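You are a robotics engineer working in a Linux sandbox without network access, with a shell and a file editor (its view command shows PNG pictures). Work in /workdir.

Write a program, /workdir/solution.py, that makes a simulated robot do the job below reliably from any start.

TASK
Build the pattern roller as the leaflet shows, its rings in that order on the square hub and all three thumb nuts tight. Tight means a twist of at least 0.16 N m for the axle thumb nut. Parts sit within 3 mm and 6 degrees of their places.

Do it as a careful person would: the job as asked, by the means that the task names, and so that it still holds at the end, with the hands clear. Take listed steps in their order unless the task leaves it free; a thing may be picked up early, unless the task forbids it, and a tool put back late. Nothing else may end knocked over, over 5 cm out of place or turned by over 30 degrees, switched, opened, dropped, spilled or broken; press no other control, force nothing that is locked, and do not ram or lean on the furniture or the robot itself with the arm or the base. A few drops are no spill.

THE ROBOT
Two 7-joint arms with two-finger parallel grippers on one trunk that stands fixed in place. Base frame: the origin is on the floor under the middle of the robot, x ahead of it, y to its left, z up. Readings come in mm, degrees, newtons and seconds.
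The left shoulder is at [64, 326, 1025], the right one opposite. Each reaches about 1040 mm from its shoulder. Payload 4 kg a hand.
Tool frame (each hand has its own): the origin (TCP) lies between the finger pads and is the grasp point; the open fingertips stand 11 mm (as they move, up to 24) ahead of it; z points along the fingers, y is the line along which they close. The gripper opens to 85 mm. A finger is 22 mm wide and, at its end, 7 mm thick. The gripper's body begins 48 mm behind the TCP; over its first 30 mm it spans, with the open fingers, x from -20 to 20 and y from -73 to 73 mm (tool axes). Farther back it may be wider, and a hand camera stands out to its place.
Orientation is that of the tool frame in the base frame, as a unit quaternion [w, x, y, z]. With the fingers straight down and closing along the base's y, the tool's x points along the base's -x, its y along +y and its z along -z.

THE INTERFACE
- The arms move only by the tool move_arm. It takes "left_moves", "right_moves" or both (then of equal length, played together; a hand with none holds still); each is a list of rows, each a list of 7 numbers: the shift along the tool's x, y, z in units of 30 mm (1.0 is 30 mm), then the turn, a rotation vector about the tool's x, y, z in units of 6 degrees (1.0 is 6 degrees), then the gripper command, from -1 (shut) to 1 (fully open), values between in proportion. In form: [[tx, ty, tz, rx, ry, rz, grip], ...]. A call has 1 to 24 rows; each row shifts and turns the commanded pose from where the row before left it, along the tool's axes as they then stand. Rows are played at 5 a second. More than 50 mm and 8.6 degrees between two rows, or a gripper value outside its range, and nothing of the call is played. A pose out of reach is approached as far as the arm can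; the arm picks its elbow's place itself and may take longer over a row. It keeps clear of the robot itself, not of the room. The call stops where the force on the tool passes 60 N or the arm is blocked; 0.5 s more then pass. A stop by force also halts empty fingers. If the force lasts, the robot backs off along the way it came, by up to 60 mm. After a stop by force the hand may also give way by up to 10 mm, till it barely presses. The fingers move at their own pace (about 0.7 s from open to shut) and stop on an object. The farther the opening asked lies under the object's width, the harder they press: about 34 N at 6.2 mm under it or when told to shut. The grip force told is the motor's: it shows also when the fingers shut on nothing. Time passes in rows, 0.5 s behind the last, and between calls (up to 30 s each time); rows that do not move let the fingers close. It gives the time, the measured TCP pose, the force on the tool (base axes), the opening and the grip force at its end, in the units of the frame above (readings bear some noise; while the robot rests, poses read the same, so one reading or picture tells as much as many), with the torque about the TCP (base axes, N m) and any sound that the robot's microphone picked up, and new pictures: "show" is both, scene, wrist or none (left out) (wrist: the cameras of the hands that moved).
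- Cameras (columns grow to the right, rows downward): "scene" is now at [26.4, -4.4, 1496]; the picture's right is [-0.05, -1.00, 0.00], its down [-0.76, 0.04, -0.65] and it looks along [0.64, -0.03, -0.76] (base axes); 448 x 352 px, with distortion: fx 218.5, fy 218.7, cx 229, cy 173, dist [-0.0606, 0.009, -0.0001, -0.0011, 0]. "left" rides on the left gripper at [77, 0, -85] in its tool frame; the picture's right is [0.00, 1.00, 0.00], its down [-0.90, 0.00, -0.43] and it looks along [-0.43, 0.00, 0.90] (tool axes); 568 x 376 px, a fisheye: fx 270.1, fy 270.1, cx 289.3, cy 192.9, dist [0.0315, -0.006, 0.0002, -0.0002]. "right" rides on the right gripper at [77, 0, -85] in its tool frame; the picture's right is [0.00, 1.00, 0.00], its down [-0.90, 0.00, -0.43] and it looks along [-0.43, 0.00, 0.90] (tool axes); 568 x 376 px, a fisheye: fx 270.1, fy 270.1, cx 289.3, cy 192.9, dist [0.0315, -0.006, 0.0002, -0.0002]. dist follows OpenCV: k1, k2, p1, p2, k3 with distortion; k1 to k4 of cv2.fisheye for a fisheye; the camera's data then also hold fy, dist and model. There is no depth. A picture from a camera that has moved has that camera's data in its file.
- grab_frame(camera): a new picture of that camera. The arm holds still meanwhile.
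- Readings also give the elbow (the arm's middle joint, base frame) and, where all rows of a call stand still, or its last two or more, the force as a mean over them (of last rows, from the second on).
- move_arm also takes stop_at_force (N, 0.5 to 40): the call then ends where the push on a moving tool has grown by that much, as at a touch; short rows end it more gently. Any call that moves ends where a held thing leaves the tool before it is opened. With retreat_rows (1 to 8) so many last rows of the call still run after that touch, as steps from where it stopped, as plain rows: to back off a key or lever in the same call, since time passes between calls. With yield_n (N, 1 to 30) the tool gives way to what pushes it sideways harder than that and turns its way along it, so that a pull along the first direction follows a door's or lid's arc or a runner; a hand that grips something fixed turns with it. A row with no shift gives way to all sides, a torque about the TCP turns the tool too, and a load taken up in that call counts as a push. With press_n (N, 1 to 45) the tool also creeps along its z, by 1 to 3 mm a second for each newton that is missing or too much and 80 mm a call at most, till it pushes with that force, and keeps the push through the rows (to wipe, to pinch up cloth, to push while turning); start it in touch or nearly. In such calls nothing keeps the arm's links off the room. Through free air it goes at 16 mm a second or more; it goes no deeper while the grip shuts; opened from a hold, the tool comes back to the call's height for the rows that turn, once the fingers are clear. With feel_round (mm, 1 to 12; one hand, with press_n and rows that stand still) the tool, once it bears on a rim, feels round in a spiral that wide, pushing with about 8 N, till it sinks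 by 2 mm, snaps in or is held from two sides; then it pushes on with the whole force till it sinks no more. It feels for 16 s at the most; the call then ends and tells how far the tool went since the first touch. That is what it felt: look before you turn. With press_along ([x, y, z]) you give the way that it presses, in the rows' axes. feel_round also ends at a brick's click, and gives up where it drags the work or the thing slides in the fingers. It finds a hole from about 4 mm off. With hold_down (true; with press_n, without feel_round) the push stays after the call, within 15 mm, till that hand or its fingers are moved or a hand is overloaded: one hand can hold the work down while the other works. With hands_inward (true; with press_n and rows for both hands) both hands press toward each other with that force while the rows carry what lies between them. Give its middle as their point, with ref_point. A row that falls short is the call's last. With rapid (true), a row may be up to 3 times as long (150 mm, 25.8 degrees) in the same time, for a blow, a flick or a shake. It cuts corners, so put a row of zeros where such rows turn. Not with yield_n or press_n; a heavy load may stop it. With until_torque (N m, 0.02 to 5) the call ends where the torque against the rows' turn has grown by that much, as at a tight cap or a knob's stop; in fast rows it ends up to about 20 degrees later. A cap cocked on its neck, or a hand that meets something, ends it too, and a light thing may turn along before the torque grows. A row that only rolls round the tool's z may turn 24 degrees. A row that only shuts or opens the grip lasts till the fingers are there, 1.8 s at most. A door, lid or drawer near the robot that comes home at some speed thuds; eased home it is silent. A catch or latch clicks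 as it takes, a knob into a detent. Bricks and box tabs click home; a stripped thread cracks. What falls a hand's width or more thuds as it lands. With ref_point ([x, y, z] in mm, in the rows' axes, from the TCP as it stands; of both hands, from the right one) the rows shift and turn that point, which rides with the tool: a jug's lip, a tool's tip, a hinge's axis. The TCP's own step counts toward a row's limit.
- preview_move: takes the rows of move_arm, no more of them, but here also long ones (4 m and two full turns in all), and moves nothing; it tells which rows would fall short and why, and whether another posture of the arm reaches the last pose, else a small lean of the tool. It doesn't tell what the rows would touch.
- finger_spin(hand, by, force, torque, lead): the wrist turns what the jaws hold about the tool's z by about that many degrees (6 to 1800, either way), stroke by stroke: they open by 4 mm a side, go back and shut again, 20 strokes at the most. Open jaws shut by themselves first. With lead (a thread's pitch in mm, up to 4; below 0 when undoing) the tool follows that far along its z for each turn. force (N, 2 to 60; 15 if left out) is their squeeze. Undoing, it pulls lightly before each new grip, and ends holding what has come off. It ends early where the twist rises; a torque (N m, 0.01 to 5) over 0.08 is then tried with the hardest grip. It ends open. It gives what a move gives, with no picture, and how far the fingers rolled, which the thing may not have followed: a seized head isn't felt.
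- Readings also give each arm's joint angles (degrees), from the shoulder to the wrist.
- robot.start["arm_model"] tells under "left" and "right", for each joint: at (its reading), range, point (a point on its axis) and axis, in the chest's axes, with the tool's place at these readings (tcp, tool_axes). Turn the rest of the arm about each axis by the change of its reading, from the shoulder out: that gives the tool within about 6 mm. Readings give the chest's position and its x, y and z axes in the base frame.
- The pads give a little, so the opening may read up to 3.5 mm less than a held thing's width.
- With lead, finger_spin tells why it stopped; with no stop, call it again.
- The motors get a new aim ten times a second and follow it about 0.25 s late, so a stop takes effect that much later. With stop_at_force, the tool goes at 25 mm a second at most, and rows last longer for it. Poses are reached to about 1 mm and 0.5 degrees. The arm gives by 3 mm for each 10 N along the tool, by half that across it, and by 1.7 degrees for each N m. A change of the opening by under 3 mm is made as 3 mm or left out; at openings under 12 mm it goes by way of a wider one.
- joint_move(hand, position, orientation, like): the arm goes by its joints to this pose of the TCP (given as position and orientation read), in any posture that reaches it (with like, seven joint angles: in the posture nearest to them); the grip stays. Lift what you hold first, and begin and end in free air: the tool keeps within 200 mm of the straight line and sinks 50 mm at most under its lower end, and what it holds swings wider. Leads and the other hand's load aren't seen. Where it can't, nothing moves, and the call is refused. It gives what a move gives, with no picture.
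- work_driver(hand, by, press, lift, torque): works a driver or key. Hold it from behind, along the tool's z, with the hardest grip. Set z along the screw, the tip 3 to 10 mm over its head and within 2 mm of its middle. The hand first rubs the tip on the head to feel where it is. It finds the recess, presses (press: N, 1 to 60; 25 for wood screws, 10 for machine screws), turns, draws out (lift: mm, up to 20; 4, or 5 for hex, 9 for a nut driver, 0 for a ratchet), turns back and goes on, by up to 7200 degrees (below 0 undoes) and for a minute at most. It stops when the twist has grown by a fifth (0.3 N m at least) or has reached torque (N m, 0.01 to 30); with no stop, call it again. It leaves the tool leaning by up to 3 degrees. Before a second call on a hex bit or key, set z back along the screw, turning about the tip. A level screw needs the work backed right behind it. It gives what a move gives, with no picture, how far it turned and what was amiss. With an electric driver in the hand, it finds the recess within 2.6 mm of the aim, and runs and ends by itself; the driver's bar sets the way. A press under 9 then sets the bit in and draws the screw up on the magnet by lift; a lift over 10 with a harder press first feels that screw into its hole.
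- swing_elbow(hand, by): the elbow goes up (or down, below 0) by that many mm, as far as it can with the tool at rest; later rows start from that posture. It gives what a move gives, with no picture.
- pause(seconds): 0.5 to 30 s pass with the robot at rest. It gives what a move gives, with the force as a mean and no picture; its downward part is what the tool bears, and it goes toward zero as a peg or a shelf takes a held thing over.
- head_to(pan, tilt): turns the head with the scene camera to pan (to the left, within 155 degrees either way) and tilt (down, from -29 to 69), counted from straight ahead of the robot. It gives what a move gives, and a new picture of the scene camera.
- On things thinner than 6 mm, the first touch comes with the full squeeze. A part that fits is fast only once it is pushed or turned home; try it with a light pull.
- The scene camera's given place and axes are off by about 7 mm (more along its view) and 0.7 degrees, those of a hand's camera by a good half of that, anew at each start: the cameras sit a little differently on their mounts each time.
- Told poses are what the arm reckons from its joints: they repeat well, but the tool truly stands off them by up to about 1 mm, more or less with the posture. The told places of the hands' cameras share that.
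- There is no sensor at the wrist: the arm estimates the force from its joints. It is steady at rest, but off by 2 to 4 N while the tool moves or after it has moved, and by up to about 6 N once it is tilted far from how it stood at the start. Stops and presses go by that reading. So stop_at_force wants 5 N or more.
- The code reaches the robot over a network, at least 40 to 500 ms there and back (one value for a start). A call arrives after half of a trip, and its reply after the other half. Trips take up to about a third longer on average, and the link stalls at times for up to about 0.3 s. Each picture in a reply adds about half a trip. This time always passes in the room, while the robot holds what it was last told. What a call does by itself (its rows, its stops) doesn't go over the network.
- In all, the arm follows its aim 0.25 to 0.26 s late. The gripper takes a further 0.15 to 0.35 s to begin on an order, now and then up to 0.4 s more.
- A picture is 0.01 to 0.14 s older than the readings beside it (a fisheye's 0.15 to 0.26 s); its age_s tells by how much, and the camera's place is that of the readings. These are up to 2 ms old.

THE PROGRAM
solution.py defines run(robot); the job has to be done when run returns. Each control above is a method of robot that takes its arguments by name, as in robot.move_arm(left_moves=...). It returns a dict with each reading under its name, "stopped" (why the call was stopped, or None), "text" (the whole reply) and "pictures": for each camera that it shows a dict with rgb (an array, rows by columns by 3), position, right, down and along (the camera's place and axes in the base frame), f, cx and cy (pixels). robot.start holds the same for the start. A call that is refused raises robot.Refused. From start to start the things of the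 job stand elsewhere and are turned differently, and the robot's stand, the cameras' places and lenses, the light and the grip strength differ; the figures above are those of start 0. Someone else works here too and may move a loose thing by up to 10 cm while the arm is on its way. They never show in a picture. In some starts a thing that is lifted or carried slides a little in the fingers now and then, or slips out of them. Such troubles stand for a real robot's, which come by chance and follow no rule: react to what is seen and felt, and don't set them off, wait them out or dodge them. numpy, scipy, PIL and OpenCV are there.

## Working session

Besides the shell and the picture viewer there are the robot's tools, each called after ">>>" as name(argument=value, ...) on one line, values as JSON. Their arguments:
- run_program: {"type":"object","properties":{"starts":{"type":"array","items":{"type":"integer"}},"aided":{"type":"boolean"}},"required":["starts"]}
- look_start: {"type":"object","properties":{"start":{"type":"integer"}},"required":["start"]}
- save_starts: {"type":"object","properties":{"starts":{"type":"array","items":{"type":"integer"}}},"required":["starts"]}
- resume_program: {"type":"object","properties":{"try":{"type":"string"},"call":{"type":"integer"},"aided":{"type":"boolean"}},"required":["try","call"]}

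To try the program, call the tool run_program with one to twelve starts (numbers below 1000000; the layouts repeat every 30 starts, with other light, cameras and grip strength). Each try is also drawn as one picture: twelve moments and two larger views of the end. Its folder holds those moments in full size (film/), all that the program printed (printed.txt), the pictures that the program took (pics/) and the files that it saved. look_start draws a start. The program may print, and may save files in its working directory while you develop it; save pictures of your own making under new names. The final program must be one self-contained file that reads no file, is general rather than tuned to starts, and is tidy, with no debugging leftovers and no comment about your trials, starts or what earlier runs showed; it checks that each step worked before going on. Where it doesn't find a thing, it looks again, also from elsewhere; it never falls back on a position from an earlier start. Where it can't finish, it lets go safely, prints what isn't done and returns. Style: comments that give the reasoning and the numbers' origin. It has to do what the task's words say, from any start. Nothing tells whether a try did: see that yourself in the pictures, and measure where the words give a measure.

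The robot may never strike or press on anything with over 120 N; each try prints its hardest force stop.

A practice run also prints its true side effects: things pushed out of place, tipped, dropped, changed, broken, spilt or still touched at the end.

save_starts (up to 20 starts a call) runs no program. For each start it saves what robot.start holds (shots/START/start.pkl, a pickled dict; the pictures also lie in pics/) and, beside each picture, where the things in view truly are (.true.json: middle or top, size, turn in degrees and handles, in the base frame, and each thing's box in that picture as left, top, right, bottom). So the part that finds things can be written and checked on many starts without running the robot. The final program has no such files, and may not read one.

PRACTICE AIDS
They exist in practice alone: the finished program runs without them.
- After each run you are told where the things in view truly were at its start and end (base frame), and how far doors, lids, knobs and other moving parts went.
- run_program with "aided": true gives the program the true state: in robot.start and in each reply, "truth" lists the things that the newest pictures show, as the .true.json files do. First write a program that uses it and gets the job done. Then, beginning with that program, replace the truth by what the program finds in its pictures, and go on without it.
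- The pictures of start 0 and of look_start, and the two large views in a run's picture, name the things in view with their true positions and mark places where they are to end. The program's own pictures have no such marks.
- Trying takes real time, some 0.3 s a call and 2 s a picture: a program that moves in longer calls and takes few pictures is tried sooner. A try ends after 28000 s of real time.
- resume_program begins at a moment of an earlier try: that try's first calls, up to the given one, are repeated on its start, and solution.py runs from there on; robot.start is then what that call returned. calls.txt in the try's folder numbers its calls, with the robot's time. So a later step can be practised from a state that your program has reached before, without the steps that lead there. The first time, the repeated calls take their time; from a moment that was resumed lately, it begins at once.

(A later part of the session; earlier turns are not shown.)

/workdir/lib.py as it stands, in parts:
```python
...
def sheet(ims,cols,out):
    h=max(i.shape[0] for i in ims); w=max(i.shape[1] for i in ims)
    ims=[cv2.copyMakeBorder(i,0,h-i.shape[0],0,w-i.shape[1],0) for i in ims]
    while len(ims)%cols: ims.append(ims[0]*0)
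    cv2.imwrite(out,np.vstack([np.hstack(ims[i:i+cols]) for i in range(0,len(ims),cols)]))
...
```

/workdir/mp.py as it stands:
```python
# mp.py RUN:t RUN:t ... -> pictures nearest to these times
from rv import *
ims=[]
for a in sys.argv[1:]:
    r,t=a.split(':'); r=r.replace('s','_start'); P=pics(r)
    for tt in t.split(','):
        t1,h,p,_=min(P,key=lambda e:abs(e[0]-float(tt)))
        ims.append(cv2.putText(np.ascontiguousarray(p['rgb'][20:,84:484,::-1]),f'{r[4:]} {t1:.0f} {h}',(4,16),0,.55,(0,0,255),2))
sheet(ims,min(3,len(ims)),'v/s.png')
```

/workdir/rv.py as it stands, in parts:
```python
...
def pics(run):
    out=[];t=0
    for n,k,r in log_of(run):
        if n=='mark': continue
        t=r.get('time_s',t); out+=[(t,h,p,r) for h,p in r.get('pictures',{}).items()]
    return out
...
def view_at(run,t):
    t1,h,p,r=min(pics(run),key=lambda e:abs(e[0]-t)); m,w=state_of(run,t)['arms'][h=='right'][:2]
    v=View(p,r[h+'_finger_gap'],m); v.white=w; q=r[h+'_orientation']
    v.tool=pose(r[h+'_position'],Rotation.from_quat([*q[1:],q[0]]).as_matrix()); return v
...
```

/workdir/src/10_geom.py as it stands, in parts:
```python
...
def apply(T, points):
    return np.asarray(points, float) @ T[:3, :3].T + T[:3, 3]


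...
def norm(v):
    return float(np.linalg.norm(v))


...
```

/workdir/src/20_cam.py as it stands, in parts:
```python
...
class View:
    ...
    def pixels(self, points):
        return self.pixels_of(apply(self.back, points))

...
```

>>> run_program(starts=[0,2,3,7,8,10,12,13,14,15,16,18], aided=true)

```text
start 0: the program ran to its end; ended at 563 s after 233 calls; force stops 0; side effects: none; picture: runs/029_start0/film.png
truly, at the start (base frame, mm): pattern roller frame middle [719.0, -42.0, 803.0], turned 10.0 degrees; square hub middle [718.0, 286.0, 798.0], turned -128.0 degrees; leaf ring middle [565.0, 372.0, 760.0], turned -95.0 degrees; ring spacer middle [654.0, 276.0, 752.0], turned -95.0 degrees; flower ring middle [710.0, 155.0, 762.0], turned -132.0 degrees; ring spacer middle [622.0, 178.0, 752.0], turned -10.0 degrees; leaf ring middle [656.0, 364.0, 760.0], turned -95.0 degrees; flanged bush middle [573.0, 280.0, 758.0], turned 179.0 degrees; foam feed sleeve middle [823.0, 371.0, 787.0], turned -86.0 degrees; flanged bush middle [552.0, 199.0, 760.0], turned -95.0 degrees; tie sleeve middle [685.0, -146.0, 752.0], turned -5.0 degrees; tie sleeve middle [669.0, -396.0, 765.0], turned -55.0 degrees; roller handle middle [758.0, -343.0, 763.0], turned 85.0 degrees; top plate middle [751.0, -254.0, 759.0], turned -95.0 degrees; axle thumb nut middle [510.0, -300.0, 747.0], turned -106.0 degrees; axle thumb nut middle [569.0, -193.0, 755.0], turned -60.0 degrees
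truly, at the end (base frame, mm): pattern roller frame middle [623.0, 25.0, 803.0], turned -31.0 degrees; square hub middle [718.0, 286.0, 798.0], turned -128.0 degrees; leaf ring middle [565.0, 372.0, 760.0], turned -95.0 degrees; ring spacer middle [654.0, 276.0, 752.0], turned -95.0 degrees; flower ring middle [710.0, 155.0, 762.0], turned -132.0 degrees; ring spacer middle [622.0, 178.0, 752.0], turned -10.0 degrees; leaf ring middle [656.0, 364.0, 760.0], turned -95.0 degrees; flanged bush middle [573.0, 280.0, 758.0], turned 179.0 degrees; foam feed sleeve middle [823.0, 371.0, 787.0], turned -86.0 degrees; flanged bush middle [552.0, 199.0, 760.0], turned -95.0 degrees; tie sleeve middle [685.0, -146.0, 752.0], turned -5.0 degrees; tie sleeve middle [669.0, -396.0, 765.0], turned -55.0 degrees; roller handle middle [758.0, -343.0, 763.0], turned 85.0 degrees; top plate middle [751.0, -254.0, 759.0], turned -95.0 degrees; axle thumb nut middle [614.0, 68.0, 866.0], turned 166.0 degrees; axle thumb nut middle [606.0, -3.0, 866.0], turned 145.0 degrees
done 3

start 2: the program ran to its end; ended at 682 s after 286 calls; force stops 0; side effects: none; picture: runs/029_start2/film.png
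truly, at the start (base frame, mm): pattern roller frame middle [684.0, -17.0, 803.0], turned -168.0 degrees; square hub middle [745.0, 377.0, 798.0], turned -136.0 degrees; leaf ring middle [611.0, 395.0, 760.0], turned 88.0 degrees; ring spacer middle [587.0, 258.0, 750.0], turned 177.0 degrees; flower ring middle [857.0, 177.0, 762.0], turned -174.0 degrees; ring spacer middle [697.0, 152.0, 752.0], turned -43.0 degrees; leaf ring middle [726.0, 285.0, 760.0], turned -37.0 degrees; flanged bush middle [640.0, 278.0, 758.0], turned -91.0 degrees; foam feed sleeve middle [860.0, 387.0, 790.0], turned 166.0 degrees; flanged bush middle [639.0, 193.0, 760.0], turned -91.0 degrees; tie sleeve middle [698.0, -210.0, 765.0], turned -4.0 degrees; tie sleeve middle [732.0, -359.0, 765.0], turned -72.0 degrees; roller handle middle [853.0, -404.0, 762.0], turned -131.0 degrees; top plate middle [782.0, -271.0, 759.0], turned -93.0 degrees; axle thumb nut middle [562.0, -317.0, 752.0], turned 75.0 degrees; axle thumb nut middle [604.0, -433.0, 755.0], turned 145.0 degrees
truly, at the end (base frame, mm): pattern roller frame middle [617.0, 25.0, 803.0], turned -30.0 degrees; square hub middle [745.0, 377.0, 798.0], turned -136.0 degrees; leaf ring middle [611.0, 395.0, 760.0], turned 88.0 degrees; ring spacer middle [587.0, 258.0, 750.0], turned 177.0 degrees; flower ring middle [857.0, 177.0, 762.0], turned -174.0 degrees; ring spacer middle [697.0, 152.0, 752.0], turned -43.0 degrees; leaf ring middle [726.0, 285.0, 760.0], turned -37.0 degrees; flanged bush middle [640.0, 278.0, 758.0], turned -91.0 degrees; foam feed sleeve middle [860.0, 387.0, 790.0], turned 166.0 degrees; flanged bush middle [639.0, 193.0, 760.0], turned -91.0 degrees; tie sleeve middle [698.0, -210.0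, 765.0], turned -4.0 degrees; tie sleeve middle [732.0, -359.0, 765.0], turned -72.0 degrees; roller handle middle [853.0, -404.0, 762.0], turned -131.0 degrees; top plate middle [782.0, -271.0, 759.0], turned -93.0 degrees; axle thumb nut middle [601.0, -3.0, 850.0], turned 80.0 degrees; axle thumb nut middle [609.0, 67.0, 866.0], turned 141.0 degrees
done 3

start 3: the program ran to its end; ended at 905 s after 354 calls; force stops 0; side effects: none; picture: runs/029_start3/film.png
truly, at the start (base frame, mm): pattern roller frame middle [668.0, -51.0, 803.0], turned -130.0 degrees; square hub middle [782.0, 268.0, 798.0], turned -45.0 degrees; leaf ring middle [526.0, 319.0, 760.0], turned -119.0 degrees; ring spacer middle [709.0, 195.0, 752.0], turned 103.0 degrees; flower ring middle [791.0, 94.0, 762.0], turned 94.0 degrees; ring spacer middle [679.0, 77.0, 750.0], turned 85.0 degrees; leaf ring middle [690.0, 288.0, 760.0], turned 115.0 degrees; flanged bush middle [574.0, 174.0, 758.0], turned 81.0 degrees; foam feed sleeve middle [810.0, 353.0, 787.0], turned 177.0 degrees; flanged bush middle [567.0, 130.0, 760.0], turned -90.0 degrees; tie sleeve middle [534.0, -352.0, 765.0], turned 174.0 degrees; tie sleeve middle [585.0, -455.0, 765.0], turned 35.0 degrees; roller handle middle [708.0, -420.0, 763.0], turned -94.0 degrees; top plate middle [737.0, -287.0, 759.0], turned -94.0 degrees; axle thumb nut middle [520.0, -440.0, 755.0], turned -178.0 degrees; axle thumb nut middle [597.0, -381.0, 755.0], turned 165.0 degrees
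truly, at the end (base frame, mm): pattern roller frame middle [598.0, -33.0, 803.0], turned -31.0 degrees; square hub middle [782.0, 268.0, 798.0], turned -45.0 degrees; leaf ring middle [526.0, 319.0, 760.0], turned -119.0 degrees; ring spacer middle [709.0, 195.0, 752.0], turned 103.0 degrees; flower ring middle [791.0, 94.0, 762.0], turned 94.0 degrees; ring spacer middle [679.0, 77.0, 750.0], turned 85.0 degrees; leaf ring middle [690.0, 288.0, 760.0], turned 115.0 degrees; flanged bush middle [574.0, 174.0, 758.0], turned 81.0 degrees; foam feed sleeve middle [810.0, 353.0, 787.0], turned 177.0 degrees; flanged bush middle [567.0, 130.0, 760.0], turned -90.0 degrees; tie sleeve middle [534.0, -352.0, 765.0], turned 174.0 degrees; tie sleeve middle [585.0, -455.0, 765.0], turned 35.0 degrees; roller handle middle [708.0, -420.0, 763.0], turned -94.0 degrees; top plate middle [737.0, -287.0, 759.0], turned -94.0 degrees; axle thumb nut middle [581.0, -61.0, 866.0], turned -87.0 degrees; axle thumb nut middle [640.0, -20.0, 866.0], turned 51.0 degrees
done 3

start 7: the program ran to its end; ended at 458 s after 145 calls; force stops 0; side effects: none; picture: runs/029_start7/film.png
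truly, at the start (base frame, mm): pattern roller frame middle [637.0, -27.0, 803.0], turned -178.0 degrees; square hub middle [759.0, 205.0, 798.0], turned -95.0 degrees; leaf ring middle [540.0, 227.0, 760.0], turned -99.0 degrees; ring spacer middle [635.0, 198.0, 752.0], turned -120.0 degrees; flower ring middle [746.0, 78.0, 762.0], turned -153.0 degrees; ring spacer middle [652.0, 124.0, 752.0], turned -95.0 degrees; leaf ring middle [681.0, 279.0, 760.0], turned 50.0 degrees; flanged bush middle [578.0, 85.0, 758.0], turned 97.0 degrees; foam feed sleeve middle [807.0, 338.0, 787.0], turned 156.0 degrees; flanged bush middle [558.0, 131.0, 760.0], turned -95.0 degrees; tie sleeve middle [568.0, -238.0, 765.0], turned -144.0 degrees; tie sleeve middle [661.0, -343.0, 765.0], turned -154.0 degrees; roller handle middle [721.0, -425.0, 763.0], turned -91.0 degrees; top plate middle [743.0, -290.0, 759.0], turned -91.0 degrees; axle thumb nut middle [560.0, -428.0, 755.0], turned 141.0 degrees; axle thumb nut middle [720.0, -507.0, 747.0], turned 64.0 degrees
truly, at the end (base frame, mm): pattern roller frame middle [609.0, -41.0, 803.0], turned -30.0 degrees; square hub middle [759.0, 205.0, 798.0], turned -95.0 degrees; leaf ring middle [540.0, 227.0, 760.0], turned -99.0 degrees; ring spacer middle [635.0, 198.0, 752.0], turned -120.0 degrees; flower ring middle [746.0, 78.0, 762.0], turned -153.0 degrees; ring spacer middle [652.0, 124.0, 752.0], turned -95.0 degrees; leaf ring middle [681.0, 279.0, 760.0], turned 50.0 degrees; flanged bush middle [578.0, 85.0, 758.0], turned 97.0 degrees; foam feed sleeve middle [807.0, 338.0, 787.0], turned 156.0 degrees; flanged bush middle [558.0, 131.0, 760.0], turned -95.0 degrees; tie sleeve middle [568.0, -238.0,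 765.0], turned -144.0 degrees; tie sleeve middle [661.0, -343.0, 765.0], turned -154.0 degrees; roller handle middle [721.0, -425.0, 763.0], turned -91.0 degrees; top plate middle [743.0, -290.0, 759.0], turned -91.0 degrees; axle thumb nut middle [615.0, -203.0, 747.0], turned -115.0 degrees; axle thumb nut middle [720.0, -507.0, 747.0], turned 64.0 degrees
done 0

start 8: the program ran to its end; ended at 960 s after 343 calls; force stops 0; side effects: none; picture: runs/029_start8/film.png
truly, at the start (base frame, mm): pattern roller frame middle [703.0, -52.0, 803.0], turned 131.0 degrees; square hub middle [673.0, 248.0, 798.0], turned 125.0 degrees; leaf ring middle [581.0, 344.0, 760.0], turned 114.0 degrees; ring spacer middle [512.0, 242.0, 749.0], turned -84.0 degrees; flower ring middle [746.0, 123.0, 760.0], turned 138.0 degrees; ring spacer middle [662.0, 180.0, 752.0], turned -90.0 degrees; leaf ring middle [678.0, 354.0, 760.0], turned -148.0 degrees; flanged bush middle [525.0, 154.0, 758.0], turned -85.0 degrees; foam feed sleeve middle [817.0, 290.0, 787.0], turned 76.0 degrees; flanged bush middle [567.0, 180.0, 760.0], turned -90.0 degrees; tie sleeve middle [760.0, -149.0, 752.0], turned -2.0 degrees; tie sleeve middle [627.0, -311.0, 765.0], turned 28.0 degrees; roller handle middle [566.0, -457.0, 755.0], turned 92.0 degrees; top plate middle [740.0, -250.0, 759.0], turned -94.0 degrees; axle thumb nut middle [535.0, -179.0, 755.0], turned -39.0 degrees; axle thumb nut middle [516.0, -286.0, 751.0], turned 158.0 degrees
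truly, at the end (base frame, mm): pattern roller frame middle [613.0, 41.0, 803.0], turned -29.0 degrees; square hub middle [673.0, 248.0, 798.0], turned 125.0 degrees; leaf ring middle [581.0, 344.0, 760.0], turned 114.0 degrees; ring spacer middle [512.0, 242.0, 749.0], turned -84.0 degrees; flower ring middle [746.0, 123.0, 760.0], turned 138.0 degrees; ring spacer middle [662.0, 180.0, 752.0], turned -90.0 degrees; leaf ring middle [678.0, 354.0, 760.0], turned -148.0 degrees; flanged bush middle [525.0, 154.0, 758.0], turned -85.0 degrees; foam feed sleeve middle [817.0, 290.0, 787.0], turned 76.0 degrees; flanged bush middle [567.0, 180.0, 760.0], turned -90.0 degrees; tie sleeve middle [760.0, -149.0, 752.0], turned -2.0 degrees; tie sleeve middle [627.0, -311.0, 765.0], turned 28.0 degrees; roller handle middle [566.0, -457.0, 755.0], turned 92.0 degrees; top plate middle [740.0, -250.0, 759.0], turned -94.0 degrees; axle thumb nut middle [603.0, 83.0, 866.0], turned 165.0 degrees; axle thumb nut middle [597.0, 13.0, 866.0], turned -166.0 degrees
done 3

start 10: the program ran to its end; ended at 631 s after 237 calls; force stops 0; side effects: none; picture: runs/029_start10/film.png
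truly, at the start (base frame, mm): pattern roller frame middle [608.0, -3.0, 803.0], turned 165.0 degrees; square hub middle [784.0, 266.0, 798.0], turned 67.0 degrees; leaf ring middle [565.0, 353.0, 760.0], turned -90.0 degrees; ring spacer middle [686.0, 288.0, 752.0], turned 24.0 degrees; flower ring middle [725.0, 130.0, 761.0], turned -139.0 degrees; ring spacer middle [639.0, 136.0, 752.0], turned -67.0 degrees; leaf ring middle [650.0, 376.0, 760.0], turned 5.0 degrees; flanged bush middle [508.0, 177.0, 754.0], turned 13.0 degrees; foam feed sleeve middle [821.0, 392.0, 787.0], turned 129.0 degrees; flanged bush middle [567.0, 180.0, 760.0], turned -90.0 degrees; tie sleeve middle [578.0, -384.0, 765.0], turned 35.0 degrees; tie sleeve middle [538.0, -173.0, 765.0], turned 112.0 degrees; roller handle middle [745.0, -418.0, 762.0], turned 111.0 degrees; top plate middle [743.0, -223.0, 759.0], turned -87.0 degrees; axle thumb nut middle [510.0, -370.0, 747.0], turned -84.0 degrees; axle thumb nut middle [669.0, -242.0, 755.0], turned 97.0 degrees
truly, at the end (base frame, mm): pattern roller frame middle [599.0, 18.0, 803.0], turned -30.0 degrees; square hub middle [784.0, 266.0, 798.0], turned 67.0 degrees; leaf ring middle [565.0, 353.0, 760.0], turned -90.0 degrees; ring spacer middle [686.0, 288.0, 752.0], turned 24.0 degrees; flower ring middle [725.0, 130.0, 761.0], turned -139.0 degrees; ring spacer middle [639.0, 136.0, 752.0], turned -67.0 degrees; leaf ring middle [650.0, 376.0, 760.0], turned 5.0 degrees; flanged bush middle [508.0, 177.0, 754.0], turned 13.0 degrees; foam feed sleeve middle [821.0, 392.0, 787.0], turned 129.0 degrees; flanged bush middle [567.0, 180.0, 760.0], turned -90.0 degrees; tie sleeve middle [578.0, -384.0, 765.0], turned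 35.0 degrees; tie sleeve middle [538.0, -173.0, 765.0], turned 112.0 degrees; roller handle middle [745.0, -418.0, 762.0], turned 111.0 degrees; top plate middle [743.0, -223.0, 759.0], turned -87.0 degrees; axle thumb nut middle [583.0, -10.0, 866.0], turned -135.0 degrees; axle thumb nut middle [590.0, 61.0, 866.0], turned -135.0 degrees
done 3

start 12: the program ran to its end; ended at 735 s after 296 calls; force stops 0; side effects: none; picture: runs/029_start12/film.png
truly, at the start (base frame, mm): pattern roller frame middle [700.0, 6.0, 803.0], turned -151.0 degrees; square hub middle [750.0, 251.0, 798.0], turned 94.0 degrees; leaf ring middle [517.0, 369.0, 759.0], turned 79.0 degrees; ring spacer middle [660.0, 268.0, 752.0], turned -91.0 degrees; flower ring middle [796.0, 147.0, 762.0], turned 111.0 degrees; ring spacer middle [587.0, 263.0, 752.0], turned 98.0 degrees; leaf ring middle [668.0, 372.0, 760.0], turned -18.0 degrees; flanged bush middle [634.0, 123.0, 754.0], turned 1.0 degrees; foam feed sleeve middle [817.0, 325.0, 787.0], turned 134.0 degrees; flanged bush middle [564.0, 184.0, 760.0], turned -91.0 degrees; tie sleeve middle [510.0, -389.0, 757.0], turned -77.0 degrees; tie sleeve middle [557.0, -444.0, 752.0], turned 176.0 degrees; roller handle middle [751.0, -380.0, 763.0], turned -36.0 degrees; top plate middle [767.0, -245.0, 759.0], turned -96.0 degrees; axle thumb nut middle [634.0, -210.0, 755.0], turned 95.0 degrees; axle thumb nut middle [674.0, -280.0, 755.0], turned 127.0 degrees
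truly, at the end (base frame, mm): pattern roller frame middle [609.0, -22.0, 803.0], turned -30.0 degrees; square hub middle [750.0, 251.0, 798.0], turned 94.0 degrees; leaf ring middle [517.0, 369.0, 759.0], turned 79.0 degrees; ring spacer middle [660.0, 268.0, 752.0], turned -91.0 degrees; flower ring middle [796.0, 147.0, 762.0], turned 111.0 degrees; ring spacer middle [587.0, 263.0, 752.0], turned 98.0 degrees; leaf ring middle [668.0, 372.0, 760.0], turned -18.0 degrees; flanged bush middle [634.0, 123.0, 754.0], turned 1.0 degrees; foam feed sleeve middle [817.0, 325.0, 787.0], turned 134.0 degrees; flanged bush middle [564.0, 184.0, 760.0], turned -91.0 degrees; tie sleeve middle [510.0, -389.0, 757.0], turned -77.0 degrees; tie sleeve middle [557.0, -444.0, 752.0], turned 176.0 degrees; roller handle middle [751.0, -380.0, 763.0], turned -36.0 degrees; top plate middle [767.0, -245.0, 759.0], turned -96.0 degrees; axle thumb nut middle [650.0, -9.0, 866.0], turned 94.0 degrees; axle thumb nut middle [593.0, -51.0, 866.0], turned 19.0 degrees
done 3

start 13: the program ran to its end; ended at 733 s after 270 calls; force stops 0; side effects: none; picture: runs/029_start13/film.png
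truly, at the start (base frame, mm): pattern roller frame middle [620.0, -179.0, 803.0], turned -118.0 degrees; square hub middle [774.0, 186.0, 798.0], turned 89.0 degrees; leaf ring middle [510.0, 103.0, 757.0], turned -1.0 degrees; ring spacer middle [638.0, 165.0, 752.0], turned 108.0 degrees; flower ring middle [796.0, 43.0, 762.0], turned -128.0 degrees; ring spacer middle [530.0, 289.0, 751.0], turned 17.0 degrees; leaf ring middle [667.0, 252.0, 760.0], turned -93.0 degrees; flanged bush middle [532.0, 199.0, 758.0], turned 79.0 degrees; foam feed sleeve middle [767.0, 246.0, 790.0], turned -93.0 degrees; flanged bush middle [567.0, 84.0, 760.0], turned -93.0 degrees; tie sleeve middle [656.0, -539.0, 765.0], turned -177.0 degrees; tie sleeve middle [834.0, -447.0, 752.0], turned -104.0 degrees; roller handle middle [670.0, -454.0, 763.0], turned 115.0 degrees; top plate middle [733.0, -355.0, 759.0], turned -90.0 degrees; axle thumb nut middle [650.0, -318.0, 755.0], turned -132.0 degrees; axle thumb nut middle [512.0, -289.0, 749.0], turned -24.0 degrees
truly, at the end (base frame, mm): pattern roller frame middle [599.0, -53.0, 803.0], turned -30.0 degrees; square hub middle [774.0, 186.0, 798.0], turned 89.0 degrees; leaf ring middle [510.0, 103.0, 757.0], turned -1.0 degrees; ring spacer middle [638.0, 165.0, 752.0], turned 108.0 degrees; flower ring middle [796.0, 43.0, 762.0], turned -128.0 degrees; ring spacer middle [530.0, 289.0, 751.0], turned 17.0 degrees; leaf ring middle [667.0, 252.0, 760.0], turned -93.0 degrees; flanged bush middle [532.0, 199.0, 758.0], turned 79.0 degrees; foam feed sleeve middle [767.0, 246.0, 790.0], turned -93.0 degrees; flanged bush middle [567.0, 84.0, 760.0], turned -93.0 degrees; tie sleeve middle [656.0, -539.0, 765.0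], turned -177.0 degrees; tie sleeve middle [834.0, -447.0, 752.0], turned -104.0 degrees; roller handle middle [670.0, -454.0, 763.0], turned 115.0 degrees; top plate middle [733.0, -355.0, 759.0], turned -90.0 degrees; axle thumb nut middle [641.0, -39.0, 866.0], turned 138.0 degrees; axle thumb nut middle [583.0, -82.0, 866.0], turned 163.0 degrees
done 3

start 14: the program ran to its end; ended at 542 s after 178 calls; force stops 0; side effects: none; picture: runs/029_start14/film.png
truly, at the start (base frame, mm): pattern roller frame middle [559.0, 56.0, 803.0], turned -171.0 degrees; square hub middle [731.0, 418.0, 798.0], turned 158.0 degrees; leaf ring middle [505.0, 441.0, 759.0], turned -149.0 degrees; ring spacer middle [676.0, 323.0, 752.0], turned -5.0 degrees; flower ring middle [789.0, 297.0, 761.0], turned -54.0 degrees; ring spacer middle [613.0, 253.0, 752.0], turned 163.0 degrees; leaf ring middle [598.0, 385.0, 760.0], turned 44.0 degrees; flanged bush middle [711.0, 225.0, 754.0], turned -29.0 degrees; foam feed sleeve middle [788.0, 485.0, 790.0], turned 172.0 degrees; flanged bush middle [549.0, 289.0, 760.0], turned -92.0 degrees; tie sleeve middle [639.0, -185.0, 765.0], turned -31.0 degrees; tie sleeve middle [595.0, -240.0, 765.0], turned 174.0 degrees; roller handle middle [782.0, -244.0, 763.0], turned -144.0 degrees; top plate middle [734.0, -122.0, 759.0], turned -83.0 degrees; axle thumb nut middle [701.0, -292.0, 755.0], turned 141.0 degrees; axle thumb nut middle [541.0, -323.0, 752.0], turned -52.0 degrees
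truly, at the end (base frame, mm): pattern roller frame middle [610.0, 69.0, 803.0], turned -30.0 degrees; square hub middle [731.0, 418.0, 798.0], turned 158.0 degrees; leaf ring middle [505.0, 441.0, 759.0], turned -149.0 degrees; ring spacer middle [676.0, 323.0, 752.0], turned -5.0 degrees; flower ring middle [789.0, 297.0, 761.0], turned -54.0 degrees; ring spacer middle [613.0, 253.0, 752.0], turned 163.0 degrees; leaf ring middle [598.0, 385.0, 760.0], turned 44.0 degrees; flanged bush middle [711.0, 225.0, 754.0], turned -29.0 degrees; foam feed sleeve middle [788.0, 485.0, 790.0], turned 172.0 degrees; flanged bush middle [549.0, 289.0, 760.0], turned -92.0 degrees; tie sleeve middle [639.0, -185.0, 765.0], turned -31.0 degrees; tie sleeve middle [595.0, -240.0, 765.0], turned 174.0 degrees; roller handle middle [782.0, -244.0, 763.0], turned -144.0 degrees; top plate middle [734.0, -122.0, 759.0], turned -83.0 degrees; axle thumb nut middle [651.0, 82.0, 866.0], turned -128.0 degrees; axle thumb nut middle [541.0, -323.0, 752.0], turned -51.0 degrees
done 1

start 15: the program ran to its end; ended at 709 s after 284 calls; force stops 0; side effects: none; picture: runs/029_start15/film.png
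truly, at the start (base frame, mm): pattern roller frame middle [734.0, -84.0, 803.0], turned -80.0 degrees; square hub middle [762.0, 220.0, 798.0], turned -90.0 degrees; leaf ring middle [567.0, 292.0, 760.0], turned -79.0 degrees; ring spacer middle [652.0, 216.0, 752.0], turned 125.0 degrees; flower ring middle [807.0, 126.0, 761.0], turned -178.0 degrees; ring spacer middle [627.0, 109.0, 752.0], turned -10.0 degrees; leaf ring middle [662.0, 321.0, 760.0], turned -102.0 degrees; flanged bush middle [523.0, 182.0, 758.0], turned -123.0 degrees; foam feed sleeve middle [801.0, 285.0, 790.0], turned -165.0 degrees; flanged bush middle [567.0, 130.0, 760.0], turned -90.0 degrees; tie sleeve middle [655.0, -226.0, 757.0], turned -157.0 degrees; tie sleeve middle [501.0, -442.0, 752.0], turned -78.0 degrees; roller handle middle [760.0, -485.0, 763.0], turned -86.0 degrees; top plate middle [740.0, -318.0, 759.0], turned -87.0 degrees; axle thumb nut middle [611.0, -307.0, 755.0], turned -180.0 degrees; axle thumb nut middle [563.0, -345.0, 755.0], turned -84.0 degrees
truly, at the end (base frame, mm): pattern roller frame middle [600.0, -42.0, 803.0], turned -31.0 degrees; square hub middle [762.0, 220.0, 798.0], turned -90.0 degrees; leaf ring middle [567.0, 292.0, 760.0], turned -79.0 degrees; ring spacer middle [652.0, 216.0, 752.0], turned 125.0 degrees; flower ring middle [847.0, 61.0, 754.0], turned 162.0 degrees; ring spacer middle [627.0, 109.0, 752.0], turned -10.0 degrees; leaf ring middle [662.0, 321.0, 760.0], turned -102.0 degrees; flanged bush middle [523.0, 182.0, 758.0], turned -123.0 degrees; foam feed sleeve middle [801.0, 285.0, 790.0], turned -165.0 degrees; flanged bush middle [567.0, 130.0, 760.0], turned -90.0 degrees; tie sleeve middle [694.0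, -211.0, 757.0], turned -74.0 degrees; tie sleeve middle [501.0, -442.0, 752.0], turned -78.0 degrees; roller handle middle [760.0, -485.0, 763.0], turned -86.0 degrees; top plate middle [740.0, -318.0, 759.0], turned -87.0 degrees; axle thumb nut middle [592.0, 0.0, 866.0], turned 165.0 degrees; axle thumb nut middle [642.0, -29.0, 866.0], turned -110.0 degrees
done 3

start 16: the program ran to its end; ended at 1016 s after 399 calls; force stops 0; side effects: none; picture: runs/029_start16/film.png
truly, at the start (base frame, mm): pattern roller frame middle [689.0, -68.0, 803.0], turned 55.0 degrees; square hub middle [646.0, 102.0, 798.0], turned -45.0 degrees; leaf ring middle [517.0, 218.0, 760.0], turned -158.0 degrees; ring spacer middle [664.0, 215.0, 752.0], turned 138.0 degrees; flower ring middle [731.0, 90.0, 760.0], turned -163.0 degrees; ring spacer middle [576.0, 87.0, 750.0], turned -170.0 degrees; leaf ring middle [658.0, 301.0, 760.0], turned -102.0 degrees; flanged bush middle [811.0, 154.0, 750.0], turned -46.0 degrees; foam feed sleeve middle [517.0, 305.0, 790.0], turned -70.0 degrees; flanged bush middle [561.0, 140.0, 760.0], turned -88.0 degrees; tie sleeve middle [694.0, -405.0, 765.0], turned 121.0 degrees; tie sleeve middle [636.0, -377.0, 765.0], turned -75.0 degrees; roller handle middle [741.0, -348.0, 763.0], turned -85.0 degrees; top plate middle [716.0, -257.0, 759.0], turned -87.0 degrees; axle thumb nut middle [587.0, -282.0, 755.0], turned -79.0 degrees; axle thumb nut middle [562.0, -496.0, 747.0], turned -31.0 degrees
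truly, at the end (base frame, mm): pattern roller frame middle [604.0, -55.0, 803.0], turned -30.0 degrees; square hub middle [646.0, 102.0, 798.0], turned -45.0 degrees; leaf ring middle [517.0, 218.0, 760.0], turned -158.0 degrees; ring spacer middle [664.0, 215.0, 752.0], turned 138.0 degrees; flower ring middle [731.0, 90.0, 760.0], turned -163.0 degrees; ring spacer middle [576.0, 87.0, 750.0], turned -170.0 degrees; leaf ring middle [658.0, 301.0, 760.0], turned -102.0 degrees; flanged bush middle [811.0, 154.0, 750.0], turned -46.0 degrees; foam feed sleeve middle [517.0, 305.0, 790.0], turned -70.0 degrees; flanged bush middle [561.0, 140.0, 760.0], turned -88.0 degrees; tie sleeve middle [694.0, -405.0, 765.0], turned 121.0 degrees; tie sleeve middle [636.0, -377.0, 765.0], turned -75.0 degrees; roller handle middle [741.0, -348.0, 763.0], turned -85.0 degrees; top plate middle [716.0, -257.0, 759.0], turned -87.0 degrees; axle thumb nut middle [595.0, -13.0, 866.0], turned -108.0 degrees; axle thumb nut middle [646.0, -41.0, 866.0], turned 48.0 degrees
done 3

start 18: the program ran to its end; ended at 645 s after 248 calls; force stops 0; side effects: none; picture: runs/029_start18/film.png
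truly, at the start (base frame, mm): pattern roller frame middle [635.0, 17.0, 803.0], turned 82.0 degrees; square hub middle [729.0, 355.0, 798.0], turned 165.0 degrees; leaf ring middle [530.0, 421.0, 760.0], turned -119.0 degrees; ring spacer middle [648.0, 366.0, 752.0], turned -86.0 degrees; flower ring middle [770.0, 250.0, 762.0], turned -56.0 degrees; ring spacer middle [647.0, 295.0, 752.0], turned 138.0 degrees; leaf ring middle [637.0, 454.0, 760.0], turned -86.0 degrees; flanged bush middle [571.0, 318.0, 758.0], turned -171.0 degrees; foam feed sleeve middle [801.0, 478.0, 787.0], turned 24.0 degrees; flanged bush middle [559.0, 275.0, 760.0], turned -86.0 degrees; tie sleeve middle [611.0, -162.0, 765.0], turned 156.0 degrees; tie sleeve middle [556.0, -166.0, 765.0], turned -74.0 degrees; roller handle middle [792.0, -275.0, 763.0], turned 73.0 degrees; top plate middle [766.0, -167.0, 759.0], turned -91.0 degrees; axle thumb nut middle [610.0, -318.0, 755.0], turned -117.0 degrees; axle thumb nut middle [730.0, -91.0, 752.0], turned -82.0 degrees
truly, at the end (base frame, mm): pattern roller frame middle [631.0, 70.0, 803.0], turned -30.0 degrees; square hub middle [729.0, 355.0, 798.0], turned 165.0 degrees; leaf ring middle [530.0, 421.0, 760.0], turned -119.0 degrees; ring spacer middle [648.0, 366.0, 752.0], turned -86.0 degrees; flower ring middle [770.0, 250.0, 762.0], turned -56.0 degrees; ring spacer middle [647.0, 295.0, 752.0], turned 138.0 degrees; leaf ring middle [637.0, 454.0, 760.0], turned -86.0 degrees; flanged bush middle [571.0, 318.0, 758.0], turned -171.0 degrees; foam feed sleeve middle [801.0, 478.0, 787.0], turned 24.0 degrees; flanged bush middle [559.0, 275.0, 760.0], turned -86.0 degrees; tie sleeve middle [611.0, -162.0,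 765.0], turned 156.0 degrees; tie sleeve middle [556.0, -166.0, 765.0], turned -74.0 degrees; roller handle middle [792.0, -275.0, 763.0], turned 73.0 degrees; top plate middle [766.0, -167.0, 759.0], turned -91.0 degrees; axle thumb nut middle [622.0, 113.0, 866.0], turned -176.0 degrees; axle thumb nut middle [615.0, 42.0, 866.0], turned 164.0 degrees
done 3
```

```bash
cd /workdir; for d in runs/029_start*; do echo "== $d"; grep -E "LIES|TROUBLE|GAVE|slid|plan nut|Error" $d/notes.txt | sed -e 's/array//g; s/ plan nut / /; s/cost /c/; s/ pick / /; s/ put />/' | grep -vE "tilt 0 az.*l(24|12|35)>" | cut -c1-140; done
```

```text
== runs/029_start0
185 LIES [(([ 569., -193.,  755.]), 0), (([ 510., -301.,  747.]), 0), (([ 634., -154.,  747.]), 180)]
185  right c6.9 at [ 634. -154.  747.] tilt 180 az91/l45>az-60/l-45
228  right c2.8 at [ 595. -104.  755.] tilt 90 az120/l-35s15>az45/l55
364 LIES [(([ 569., -193.,  755.]), 0), (([642., -64., 747.]), 0)]
480 LIES [(([681., -31., 747.]), 0)]
== runs/029_start10
204 LIES [(([ 510., -371.,  747.]), 0), (([ 670., -243.,  755.]), 0), (([ 591., -151.,  748.]), 9)]
204  right c1.4 at [ 591. -151.  748.] tilt 9 az9/l19s8>az25/l24
359 LIES [(([ 511., -371.,  747.]), 0), (([ 609., -118.,  747.]), 180)]
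359  right c5.5 at [ 609. -118.  747.] tilt 180 az60/l45>az75/l-45
422  right c2.5 at [ 565. -270.  763.] tilt 90 az75/l60>az-57/l-30
568 LIES [(([649., -73., 747.]), 0)]
== runs/029_start12
188 LIES [(([ 673., -279.,  755.]), 0), (([ 634., -210.,  755.]), 0), (([ 623., -122.,  747.]), 0)]
216 TROUBLE the nut is no longer where it was
396 LIES [(([ 674., -278.,  755.]), 0), (([ 703., -103.,  747.]), 180)]
396  right c5.0 at [ 703. -103.  747.] tilt 180 az30/l55>az-60/l-35
436  right c1.2 at [ 535. -134.  756.] tilt 90 az-60/l60>az-0/l-30
442  right c1.2 at [ 526. -136.  757.] tilt 91 az-60/l61>az1/l-30
575 LIES [(([677., -74., 747.]), 180)]
575  right c5.1 at [677. -74. 747.] tilt 180 az62/l55>az-60/l-35
638  right c1.2 at [ 536. -135.  756.] tilt 90 az-60/l60>az-0/l-30
644  right c0.5 at [ 541. -126.  751.] tilt 17 az80/l39s-9>az6/l24
655  right c1.2 at [ 544. -130.  753.] tilt 90 az-59/l60>az-2/l-30
== runs/029_start13
197 LIES [(([ 512., -290.,  750.]), 0), (([ 691., -173.,  747.]), 0), (([ 513., -485.,  751.]), 0)]
265  right c0.6 at [ 513. -485.  751.] tilt 0 az-90/l-0>az17/l0
275  right c0.9 at [ 511. -485.  749.] tilt 12 az-78/l27s-12>az12/l24
368 LIES [(([ 512., -289.,  750.]), 0), (([ 599., -120.,  747.]), 0)]
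436  right c0.5 at [ 512. -289.  750.] tilt 0 az-16/l-15>az15/l-15
442  right c0.4 at [ 512. -290.  749.] tilt 15 az-19/l-1>az12/l-15
532 LIES [(([ 606., -178.,  754.]), 91)]
532  right c1.7 at [ 606. -178.  754.] tilt 91 az91/l46>az-56/l-45
605 TROUBLE the nut is no longer where it was
== runs/029_start14
198 LIES [(([ 699., -291.,  755.]), 0), (([ 540., -323.,  752.]), 48), (([ 541., -305.,  761.]), 110)]
259  right c9.1 at [ 541. -305.  761.] tilt 110 az22/l-47s14>az45/l-26s15
264 TROUBLE the right arm finds no way
317 TROUBLE there is no room to grip the nut
399  right c7.4 at [ 541. -306.  762.] tilt 105 az19/l-34s14>az45/l-18s15
434 TROUBLE there is no room to grip the nut
489 TROUBLE there is no room to grip the nut
489 GAVE UP there is no room to grip the nut
== runs/029_start15
190 LIES [(([ 611., -308.,  755.]), 0), (([ 644., -382.,  755.]), 0), (([ 639., -183.,  747.]), 180)]
190  right c5.5 at [ 639. -183.  747.] tilt 180 az-27/l45>az105/l-45
236 TROUBLE the right arm was stopped: stopped in row 6 (right hand): the held thing left the tool; the commanded pose is now the measured o
402 LIES [(([ 611., -308.,  755.]), 0), (([760.,  69., 747.]), 0)]
471  right c1.5 at [760.  69. 747.] tilt 0 az75/l45>az45/l45
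538 LIES [(([ 596., -184.,  747.]), 180)]
538  right c5.0 at [ 596. -184.  747.] tilt 180 az59/l55>az-75/l-35
590  right c3.4 at [ 580. -180.  754.] tilt 90 az105/l-35s15>az44/l55
601  right c0.2 at [ 590. -175.  754.] tilt 28 az57/l51s-7>az9/l24
620  right c3.4 at [ 590. -178.  754.] tilt 89 az105/l-34s15>az48/l55
== runs/029_start16
191 LIES [(([ 778., -395.,  755.]), 0), (([ 587., -283.,  755.]), 0), (([ 680., -223.,  761.]), 91)]
191  right c6.3 at [ 680. -223.  761.] tilt 91 az-76/l44>az60/l45
251  right c5.5 at [ 535. -150.  757.] tilt 90 az60/l15>az-0/l15
273  right c2.0 at [ 520. -151.  757.] tilt 90 az-0/l-35s-15>az43/l55
406 LIES [(([ 778., -395.,  755.]), 0), (([ 597., -190.,  753.]), 27)]
406  right c0.9 at [ 597. -190.  753.] tilt 27 az54/l4s19>az9/l24
436 TROUBLE the nut is no longer where it was
492  right c4.9 at [ 658. -135.  747.] tilt 180 az30/l55>az-75/l-35
556  right c5.8 at [ 611. -150.  754.] tilt 90 az105/l45>az60/l45
585  right c5.3 at [ 535. -150.  754.] tilt 90 az60/l45>az60/l45
604  right c5.3 at [ 535. -150.  754.] tilt 90 az60/l45>az60/l45
615 TROUBLE the nut is no longer where it was
671  right c5.3 at [ 542. -154.  754.] tilt 92 az60/l43>az60/l45
726  right c5.3 at [ 535. -150.  754.] tilt 90 az60/l45>az60/l45
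747  right c5.3 at [ 536. -150.  754.] tilt 90 az60/l45>az60/l45
767  right c5.3 at [ 535. -150.  754.] tilt 90 az60/l45>az60/l45
787  right c5.3 at [ 536. -150.  754.] tilt 90 az60/l45>az60/l45
808  right c14.9 at [ 535. -150.  754.] tilt 90 az60/l-18s-15>az7/l72
942 LIES [(([ 670., -207.,  755.]), 0)]
== runs/029_start18
111 TROUBLE the right arm fell short
294 LIES [(([ 611., -320.,  755.]), 0), (([732., -91., 752.]), 47), (([649., -11., 747.]), 0)]
413 LIES [(([635., -45., 747.]), 0), (([731., -92., 751.]), 42)]
480  right c1.2 at [731. -92. 751.] tilt 42 az60/l7s20>az39/l45
569 LIES [(([640., -40., 747.]), 0)]
== runs/029_start2
199 LIES [(([ 604., -432.,  755.]), 0), (([ 563., -316.,  752.]), 48), (([698., -54., 747.]), 0)]
312 LIES [(([ 563., -316.,  752.]), 48), (([638., -85., 747.]), 180)]
312  right c4.9 at [638. -85. 747.] tilt 180 az30/l55>az-75/l-35
353  right c2.2 at [ 580. -149.  756.] tilt 90 az105/l-35>az-15/l55
414  right c1.9 at [ 563. -316.  752.] tilt 48 az8/l33s11>az-9/l-15
506 LIES [(([ 609., -136.,  747.]), 180)]
506  right c4.9 at [ 609. -136.  747.] tilt 180 az-7/l55>az-75/l-35
547  right c2.4 at [ 580. -150.  753.] tilt 90 az-75/l45>az-75/l-45
553  right c0.5 at [ 576. -144.  750.] tilt 21 az68/l43s-10>az20/l24
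562  right c1.1 at [ 577. -145.  754.] tilt 80 az-75/l-45>az16/l35
== runs/029_start3
186 LIES [(([ 756., -372.,  755.]), 0), (([ 521., -441.,  755.]), 0), (([ 596., -191.,  747.]), 180)]
186  right c6.7 at [ 596. -191.  747.] tilt 180 az-90/l-45>az-30/l45
250  right c3.0 at [ 565. -165.  753.] tilt 90 az-30/l-35>az-18/l55
368 LIES [(([ 521., -441.,  755.]), 0), (([ 626., -201.,  751.]), 41)]
368  right c1.0 at [ 626. -201.  751.] tilt 41 az67/l-2s19>az16/l35
428 TROUBLE the nut is no longer where it was
601 TROUBLE the right arm finds no way
774 LIES [(([ 668., -198.,  747.]), 180)]
774  right c6.6 at [ 668. -198.  747.] tilt 180 az-93/l-45>az-30/l45
838  right c2.9 at [ 565. -165.  755.] tilt 90 az-30/l-35>az-16/l55
== runs/029_start7
182 LIES [(([ 675., -474.,  755.]), 0), (([ 720., -508.,  747.]), 0), (([ 616., -203.,  747.]), 180)]
182 TROUBLE there is no room to grip the nut
255 TROUBLE there is no room to grip the nut
327 TROUBLE there is no room to grip the nut
409 TROUBLE there is no room to grip the nut
409 GAVE UP there is no room to grip the nut
== runs/029_start8
236 LIES [(([ 535., -179.,  755.]), 0), (([ 516., -286.,  751.]), 34), (([ 631., -123.,  754.]), 91)]
236  right c2.1 at [ 631. -123.  754.] tilt 91 az93/l46>az-76/l-45
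431 LIES [(([ 517., -286.,  751.]), 33), (([694., -77., 747.]), 180)]
431  right c4.9 at [694. -77. 747.] tilt 180 az30/l55>az-75/l-35
497  right c2.2 at [ 580. -120.  756.] tilt 90 az105/l-45s15>az-14/l45
508  right c0.3 at [ 583. -110.  755.] tilt 26 az49/l49s-7>az23/l24
526  right c3.5 at [ 584. -113.  753.] tilt 89 az103/l-34s15>az-19/l55
590  right c1.3 at [ 517. -286.  751.] tilt 33 az16/l17s8>az15/l-15
606 TROUBLE the right arm was stopped: stopped in row 9 (right hand): the held thing left the tool; the commanded pose is now the measured o
710 TROUBLE the nut is no longer where it was
871 LIES [(([ 629., -156.,  747.]), 0)]
```

```bash
cd /workdir && sed -n '/^506 LIES/,$p' runs/029_start2/notes.txt | cut -c1-130; python3 mp.py 029s2:566,569,577,582,586,589,592,595,598 ; python3 - <<'E'
from rv import *
print([round(p[0]) for p in pics('029_start2') if p[0]>540])
E
```

```text
506 LIES [(array([ 609., -136.,  747.]), 180)]
506  plan nut right cost 4.9 at [ 609. -136.  747.] tilt 180 pick az-7/l55 put az-75/l-35
528   look nut s0.78 moved 0.7 0.0
531   look nut s0.73 moved 0.0 0.0
535   grip True gap 27.2 39.8N F[ 1.9 -3.3  1. ] 
541   hand s0.57 [-0.4  0.2 -1.8] [-0.   1.4  0. ]
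544   down [ 0.4 -0.5 -1.5] F[-0.5 -0.8  0.7] 
547  plan nut right cost 2.4 at [ 580. -150.  753.] tilt 90 pick az-75/l45 put az-75/l-45
553   look nut s0.69 moved 9.8 110.6
553  plan nut right cost 0.5 at [ 576. -144.  750.] tilt 21 pick az68/l43s-10 put az20/l24
562   look nut s0.63 moved 3.7 59.0
562  plan nut right cost 1.1 at [ 577. -145.  754.] tilt 80 pick az-75/l-45 put az16/l35
570   look nut s0.49 moved 0.3 0.0
573   look nut s0.46 moved 0.5 0.0
579   grip True gap 27.5 39.9N F[ 1.1 -0.6  1.2] 
586   hand s0.64 [-0.8 -0.2 -0.3] [-0.   0.1  0. ]
588   down [ 0.4  0.2 -1.4] F[ 1.6 -2.5 -0.1] 
591  plan nut right cost 0.1 at [ 595. -225.  755.] tilt 0 pick az19/l24 put az35/l24
594   look nut s0.95 moved 0.9 0.0
596   look nut s0.66 moved 0.1 0.0
600   grip True gap 27.2 39.8N F[-0.3 -1.5  2.2] 
606   hand s0.55 [-0.7  0.   0.2] [  0.  -10.2   0. ]
606   frame s0.96 n1 [ 0.7  0.6 -0.6] 60.1
609   probe h129.3 F[ 0.8 -0.2  0.6]
614   lower h127.1/118.5 off[0. 0.] F[ 1.  -0.5  0.2] stopped in row 7
617   lower h127.1/118.5 off[0.9 0. ] F[ 1.2 -1.5  2.3] stopped in row 7
620   lower h127.0/118.5 off[0.5 0.8] F[ 0.5 -2.8  0.3] stopped in row 7
623   lower h126.9/118.5 off[-0.4  0.8] F[ 1.5 -1.5  2.4] stopped in row 6
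626   lower h126.6/118.5 off[-0.9  0. ] F[-0.5 -1.9  1.9] stopped in row 7
630   lower h126.3/118.5 off[-0.5 -0.8] F[ 0.8 -0.7  1.4] stopped in row 8
633   lower h126.6/118.5 off[ 0.5 -0.8] F[ 1.8 -1.5  1.7] stopped in row 8
638   lower h125.2/118.5 off[1.8 0. ] F[ 2.3 -1.4  0.9] stopped in row 1
642   lower h125.2/118.5 off[1.6 0.9] F[ 1.3 -2.6  1.5] stopped in row 1
646   lower h125.3/118.5 off[0.9 1.6] F[ 0.7 -2.9  2.4] stopped in row 1
650   lower h125.2/118.5 off[0.  1.8] F[ 1.4 -1.3  1. ] stopped in row 1
654   lower h125.3/118.5 off[-0.9  1.6] F[ 2.4 -1.1  1.5] stopped in row 1
658   lower h125.4/118.5 off[-1.6  0.9] F[1.5 0.2 2.5] stopped in row 1
662   lower h116.0/118.5 off[-1.8  0. ] F[ 2.5 -0.9  1.2] 
666   frame s0.93 n1 [-0.9  0.2  0.1] 59.2
666   confirm 0.35 0.69 dz -0.5 yaw 0.0
done 3
[541, 553, 562, 570, 573, 586, 594, 596, 606, 666]
```

```bash
cd /workdir && cat > zc.py <<'E'
# zc.py RUNsS:t@x,y,z ... -> zoomed crops round a point (z.B. part place); 'h' = round the TCP
from rv import *
import functools, rv
rv.log_of=functools.lru_cache(2)(rv.log_of)
ims=[]
for a in sys.argv[1:]:
    r,rest=a.split(':'); r=r.replace('s','_start'); ts,at=rest.split('@')
    for t in ts.split(','):
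        v=view_at(r,float(t)); p=apply(v.tool,[0,0,18]) if at=='h' else np.array(eval(at),float)
        c=v.pixels(p[None])[0]; rad=int(max(18,270*32/norm(v.eye-p))); im=cv2.getRectSubPix(v.rgb[...,::-1].astype(np.uint8),(2*rad,2*rad),tuple(map(float,c)))
        ims.append(cv2.putText(cv2.resize(im,(260,260),interpolation=cv2.INTER_CUBIC),f'{r[9:]} {t}',(4,16),0,.55,(0,0,255),2))
sheet(ims,min(5,len(ims)),'v/s.png')
E
rm -f v/s.png; python3 zc.py 029s2:541@h 029s2:553,562,570,573@577,-145,752 029s2:586@h 029s2:594,596@595,-225,755 029s2:606@h 029s2:666@601,-3,855
```

```text
(no output)
```

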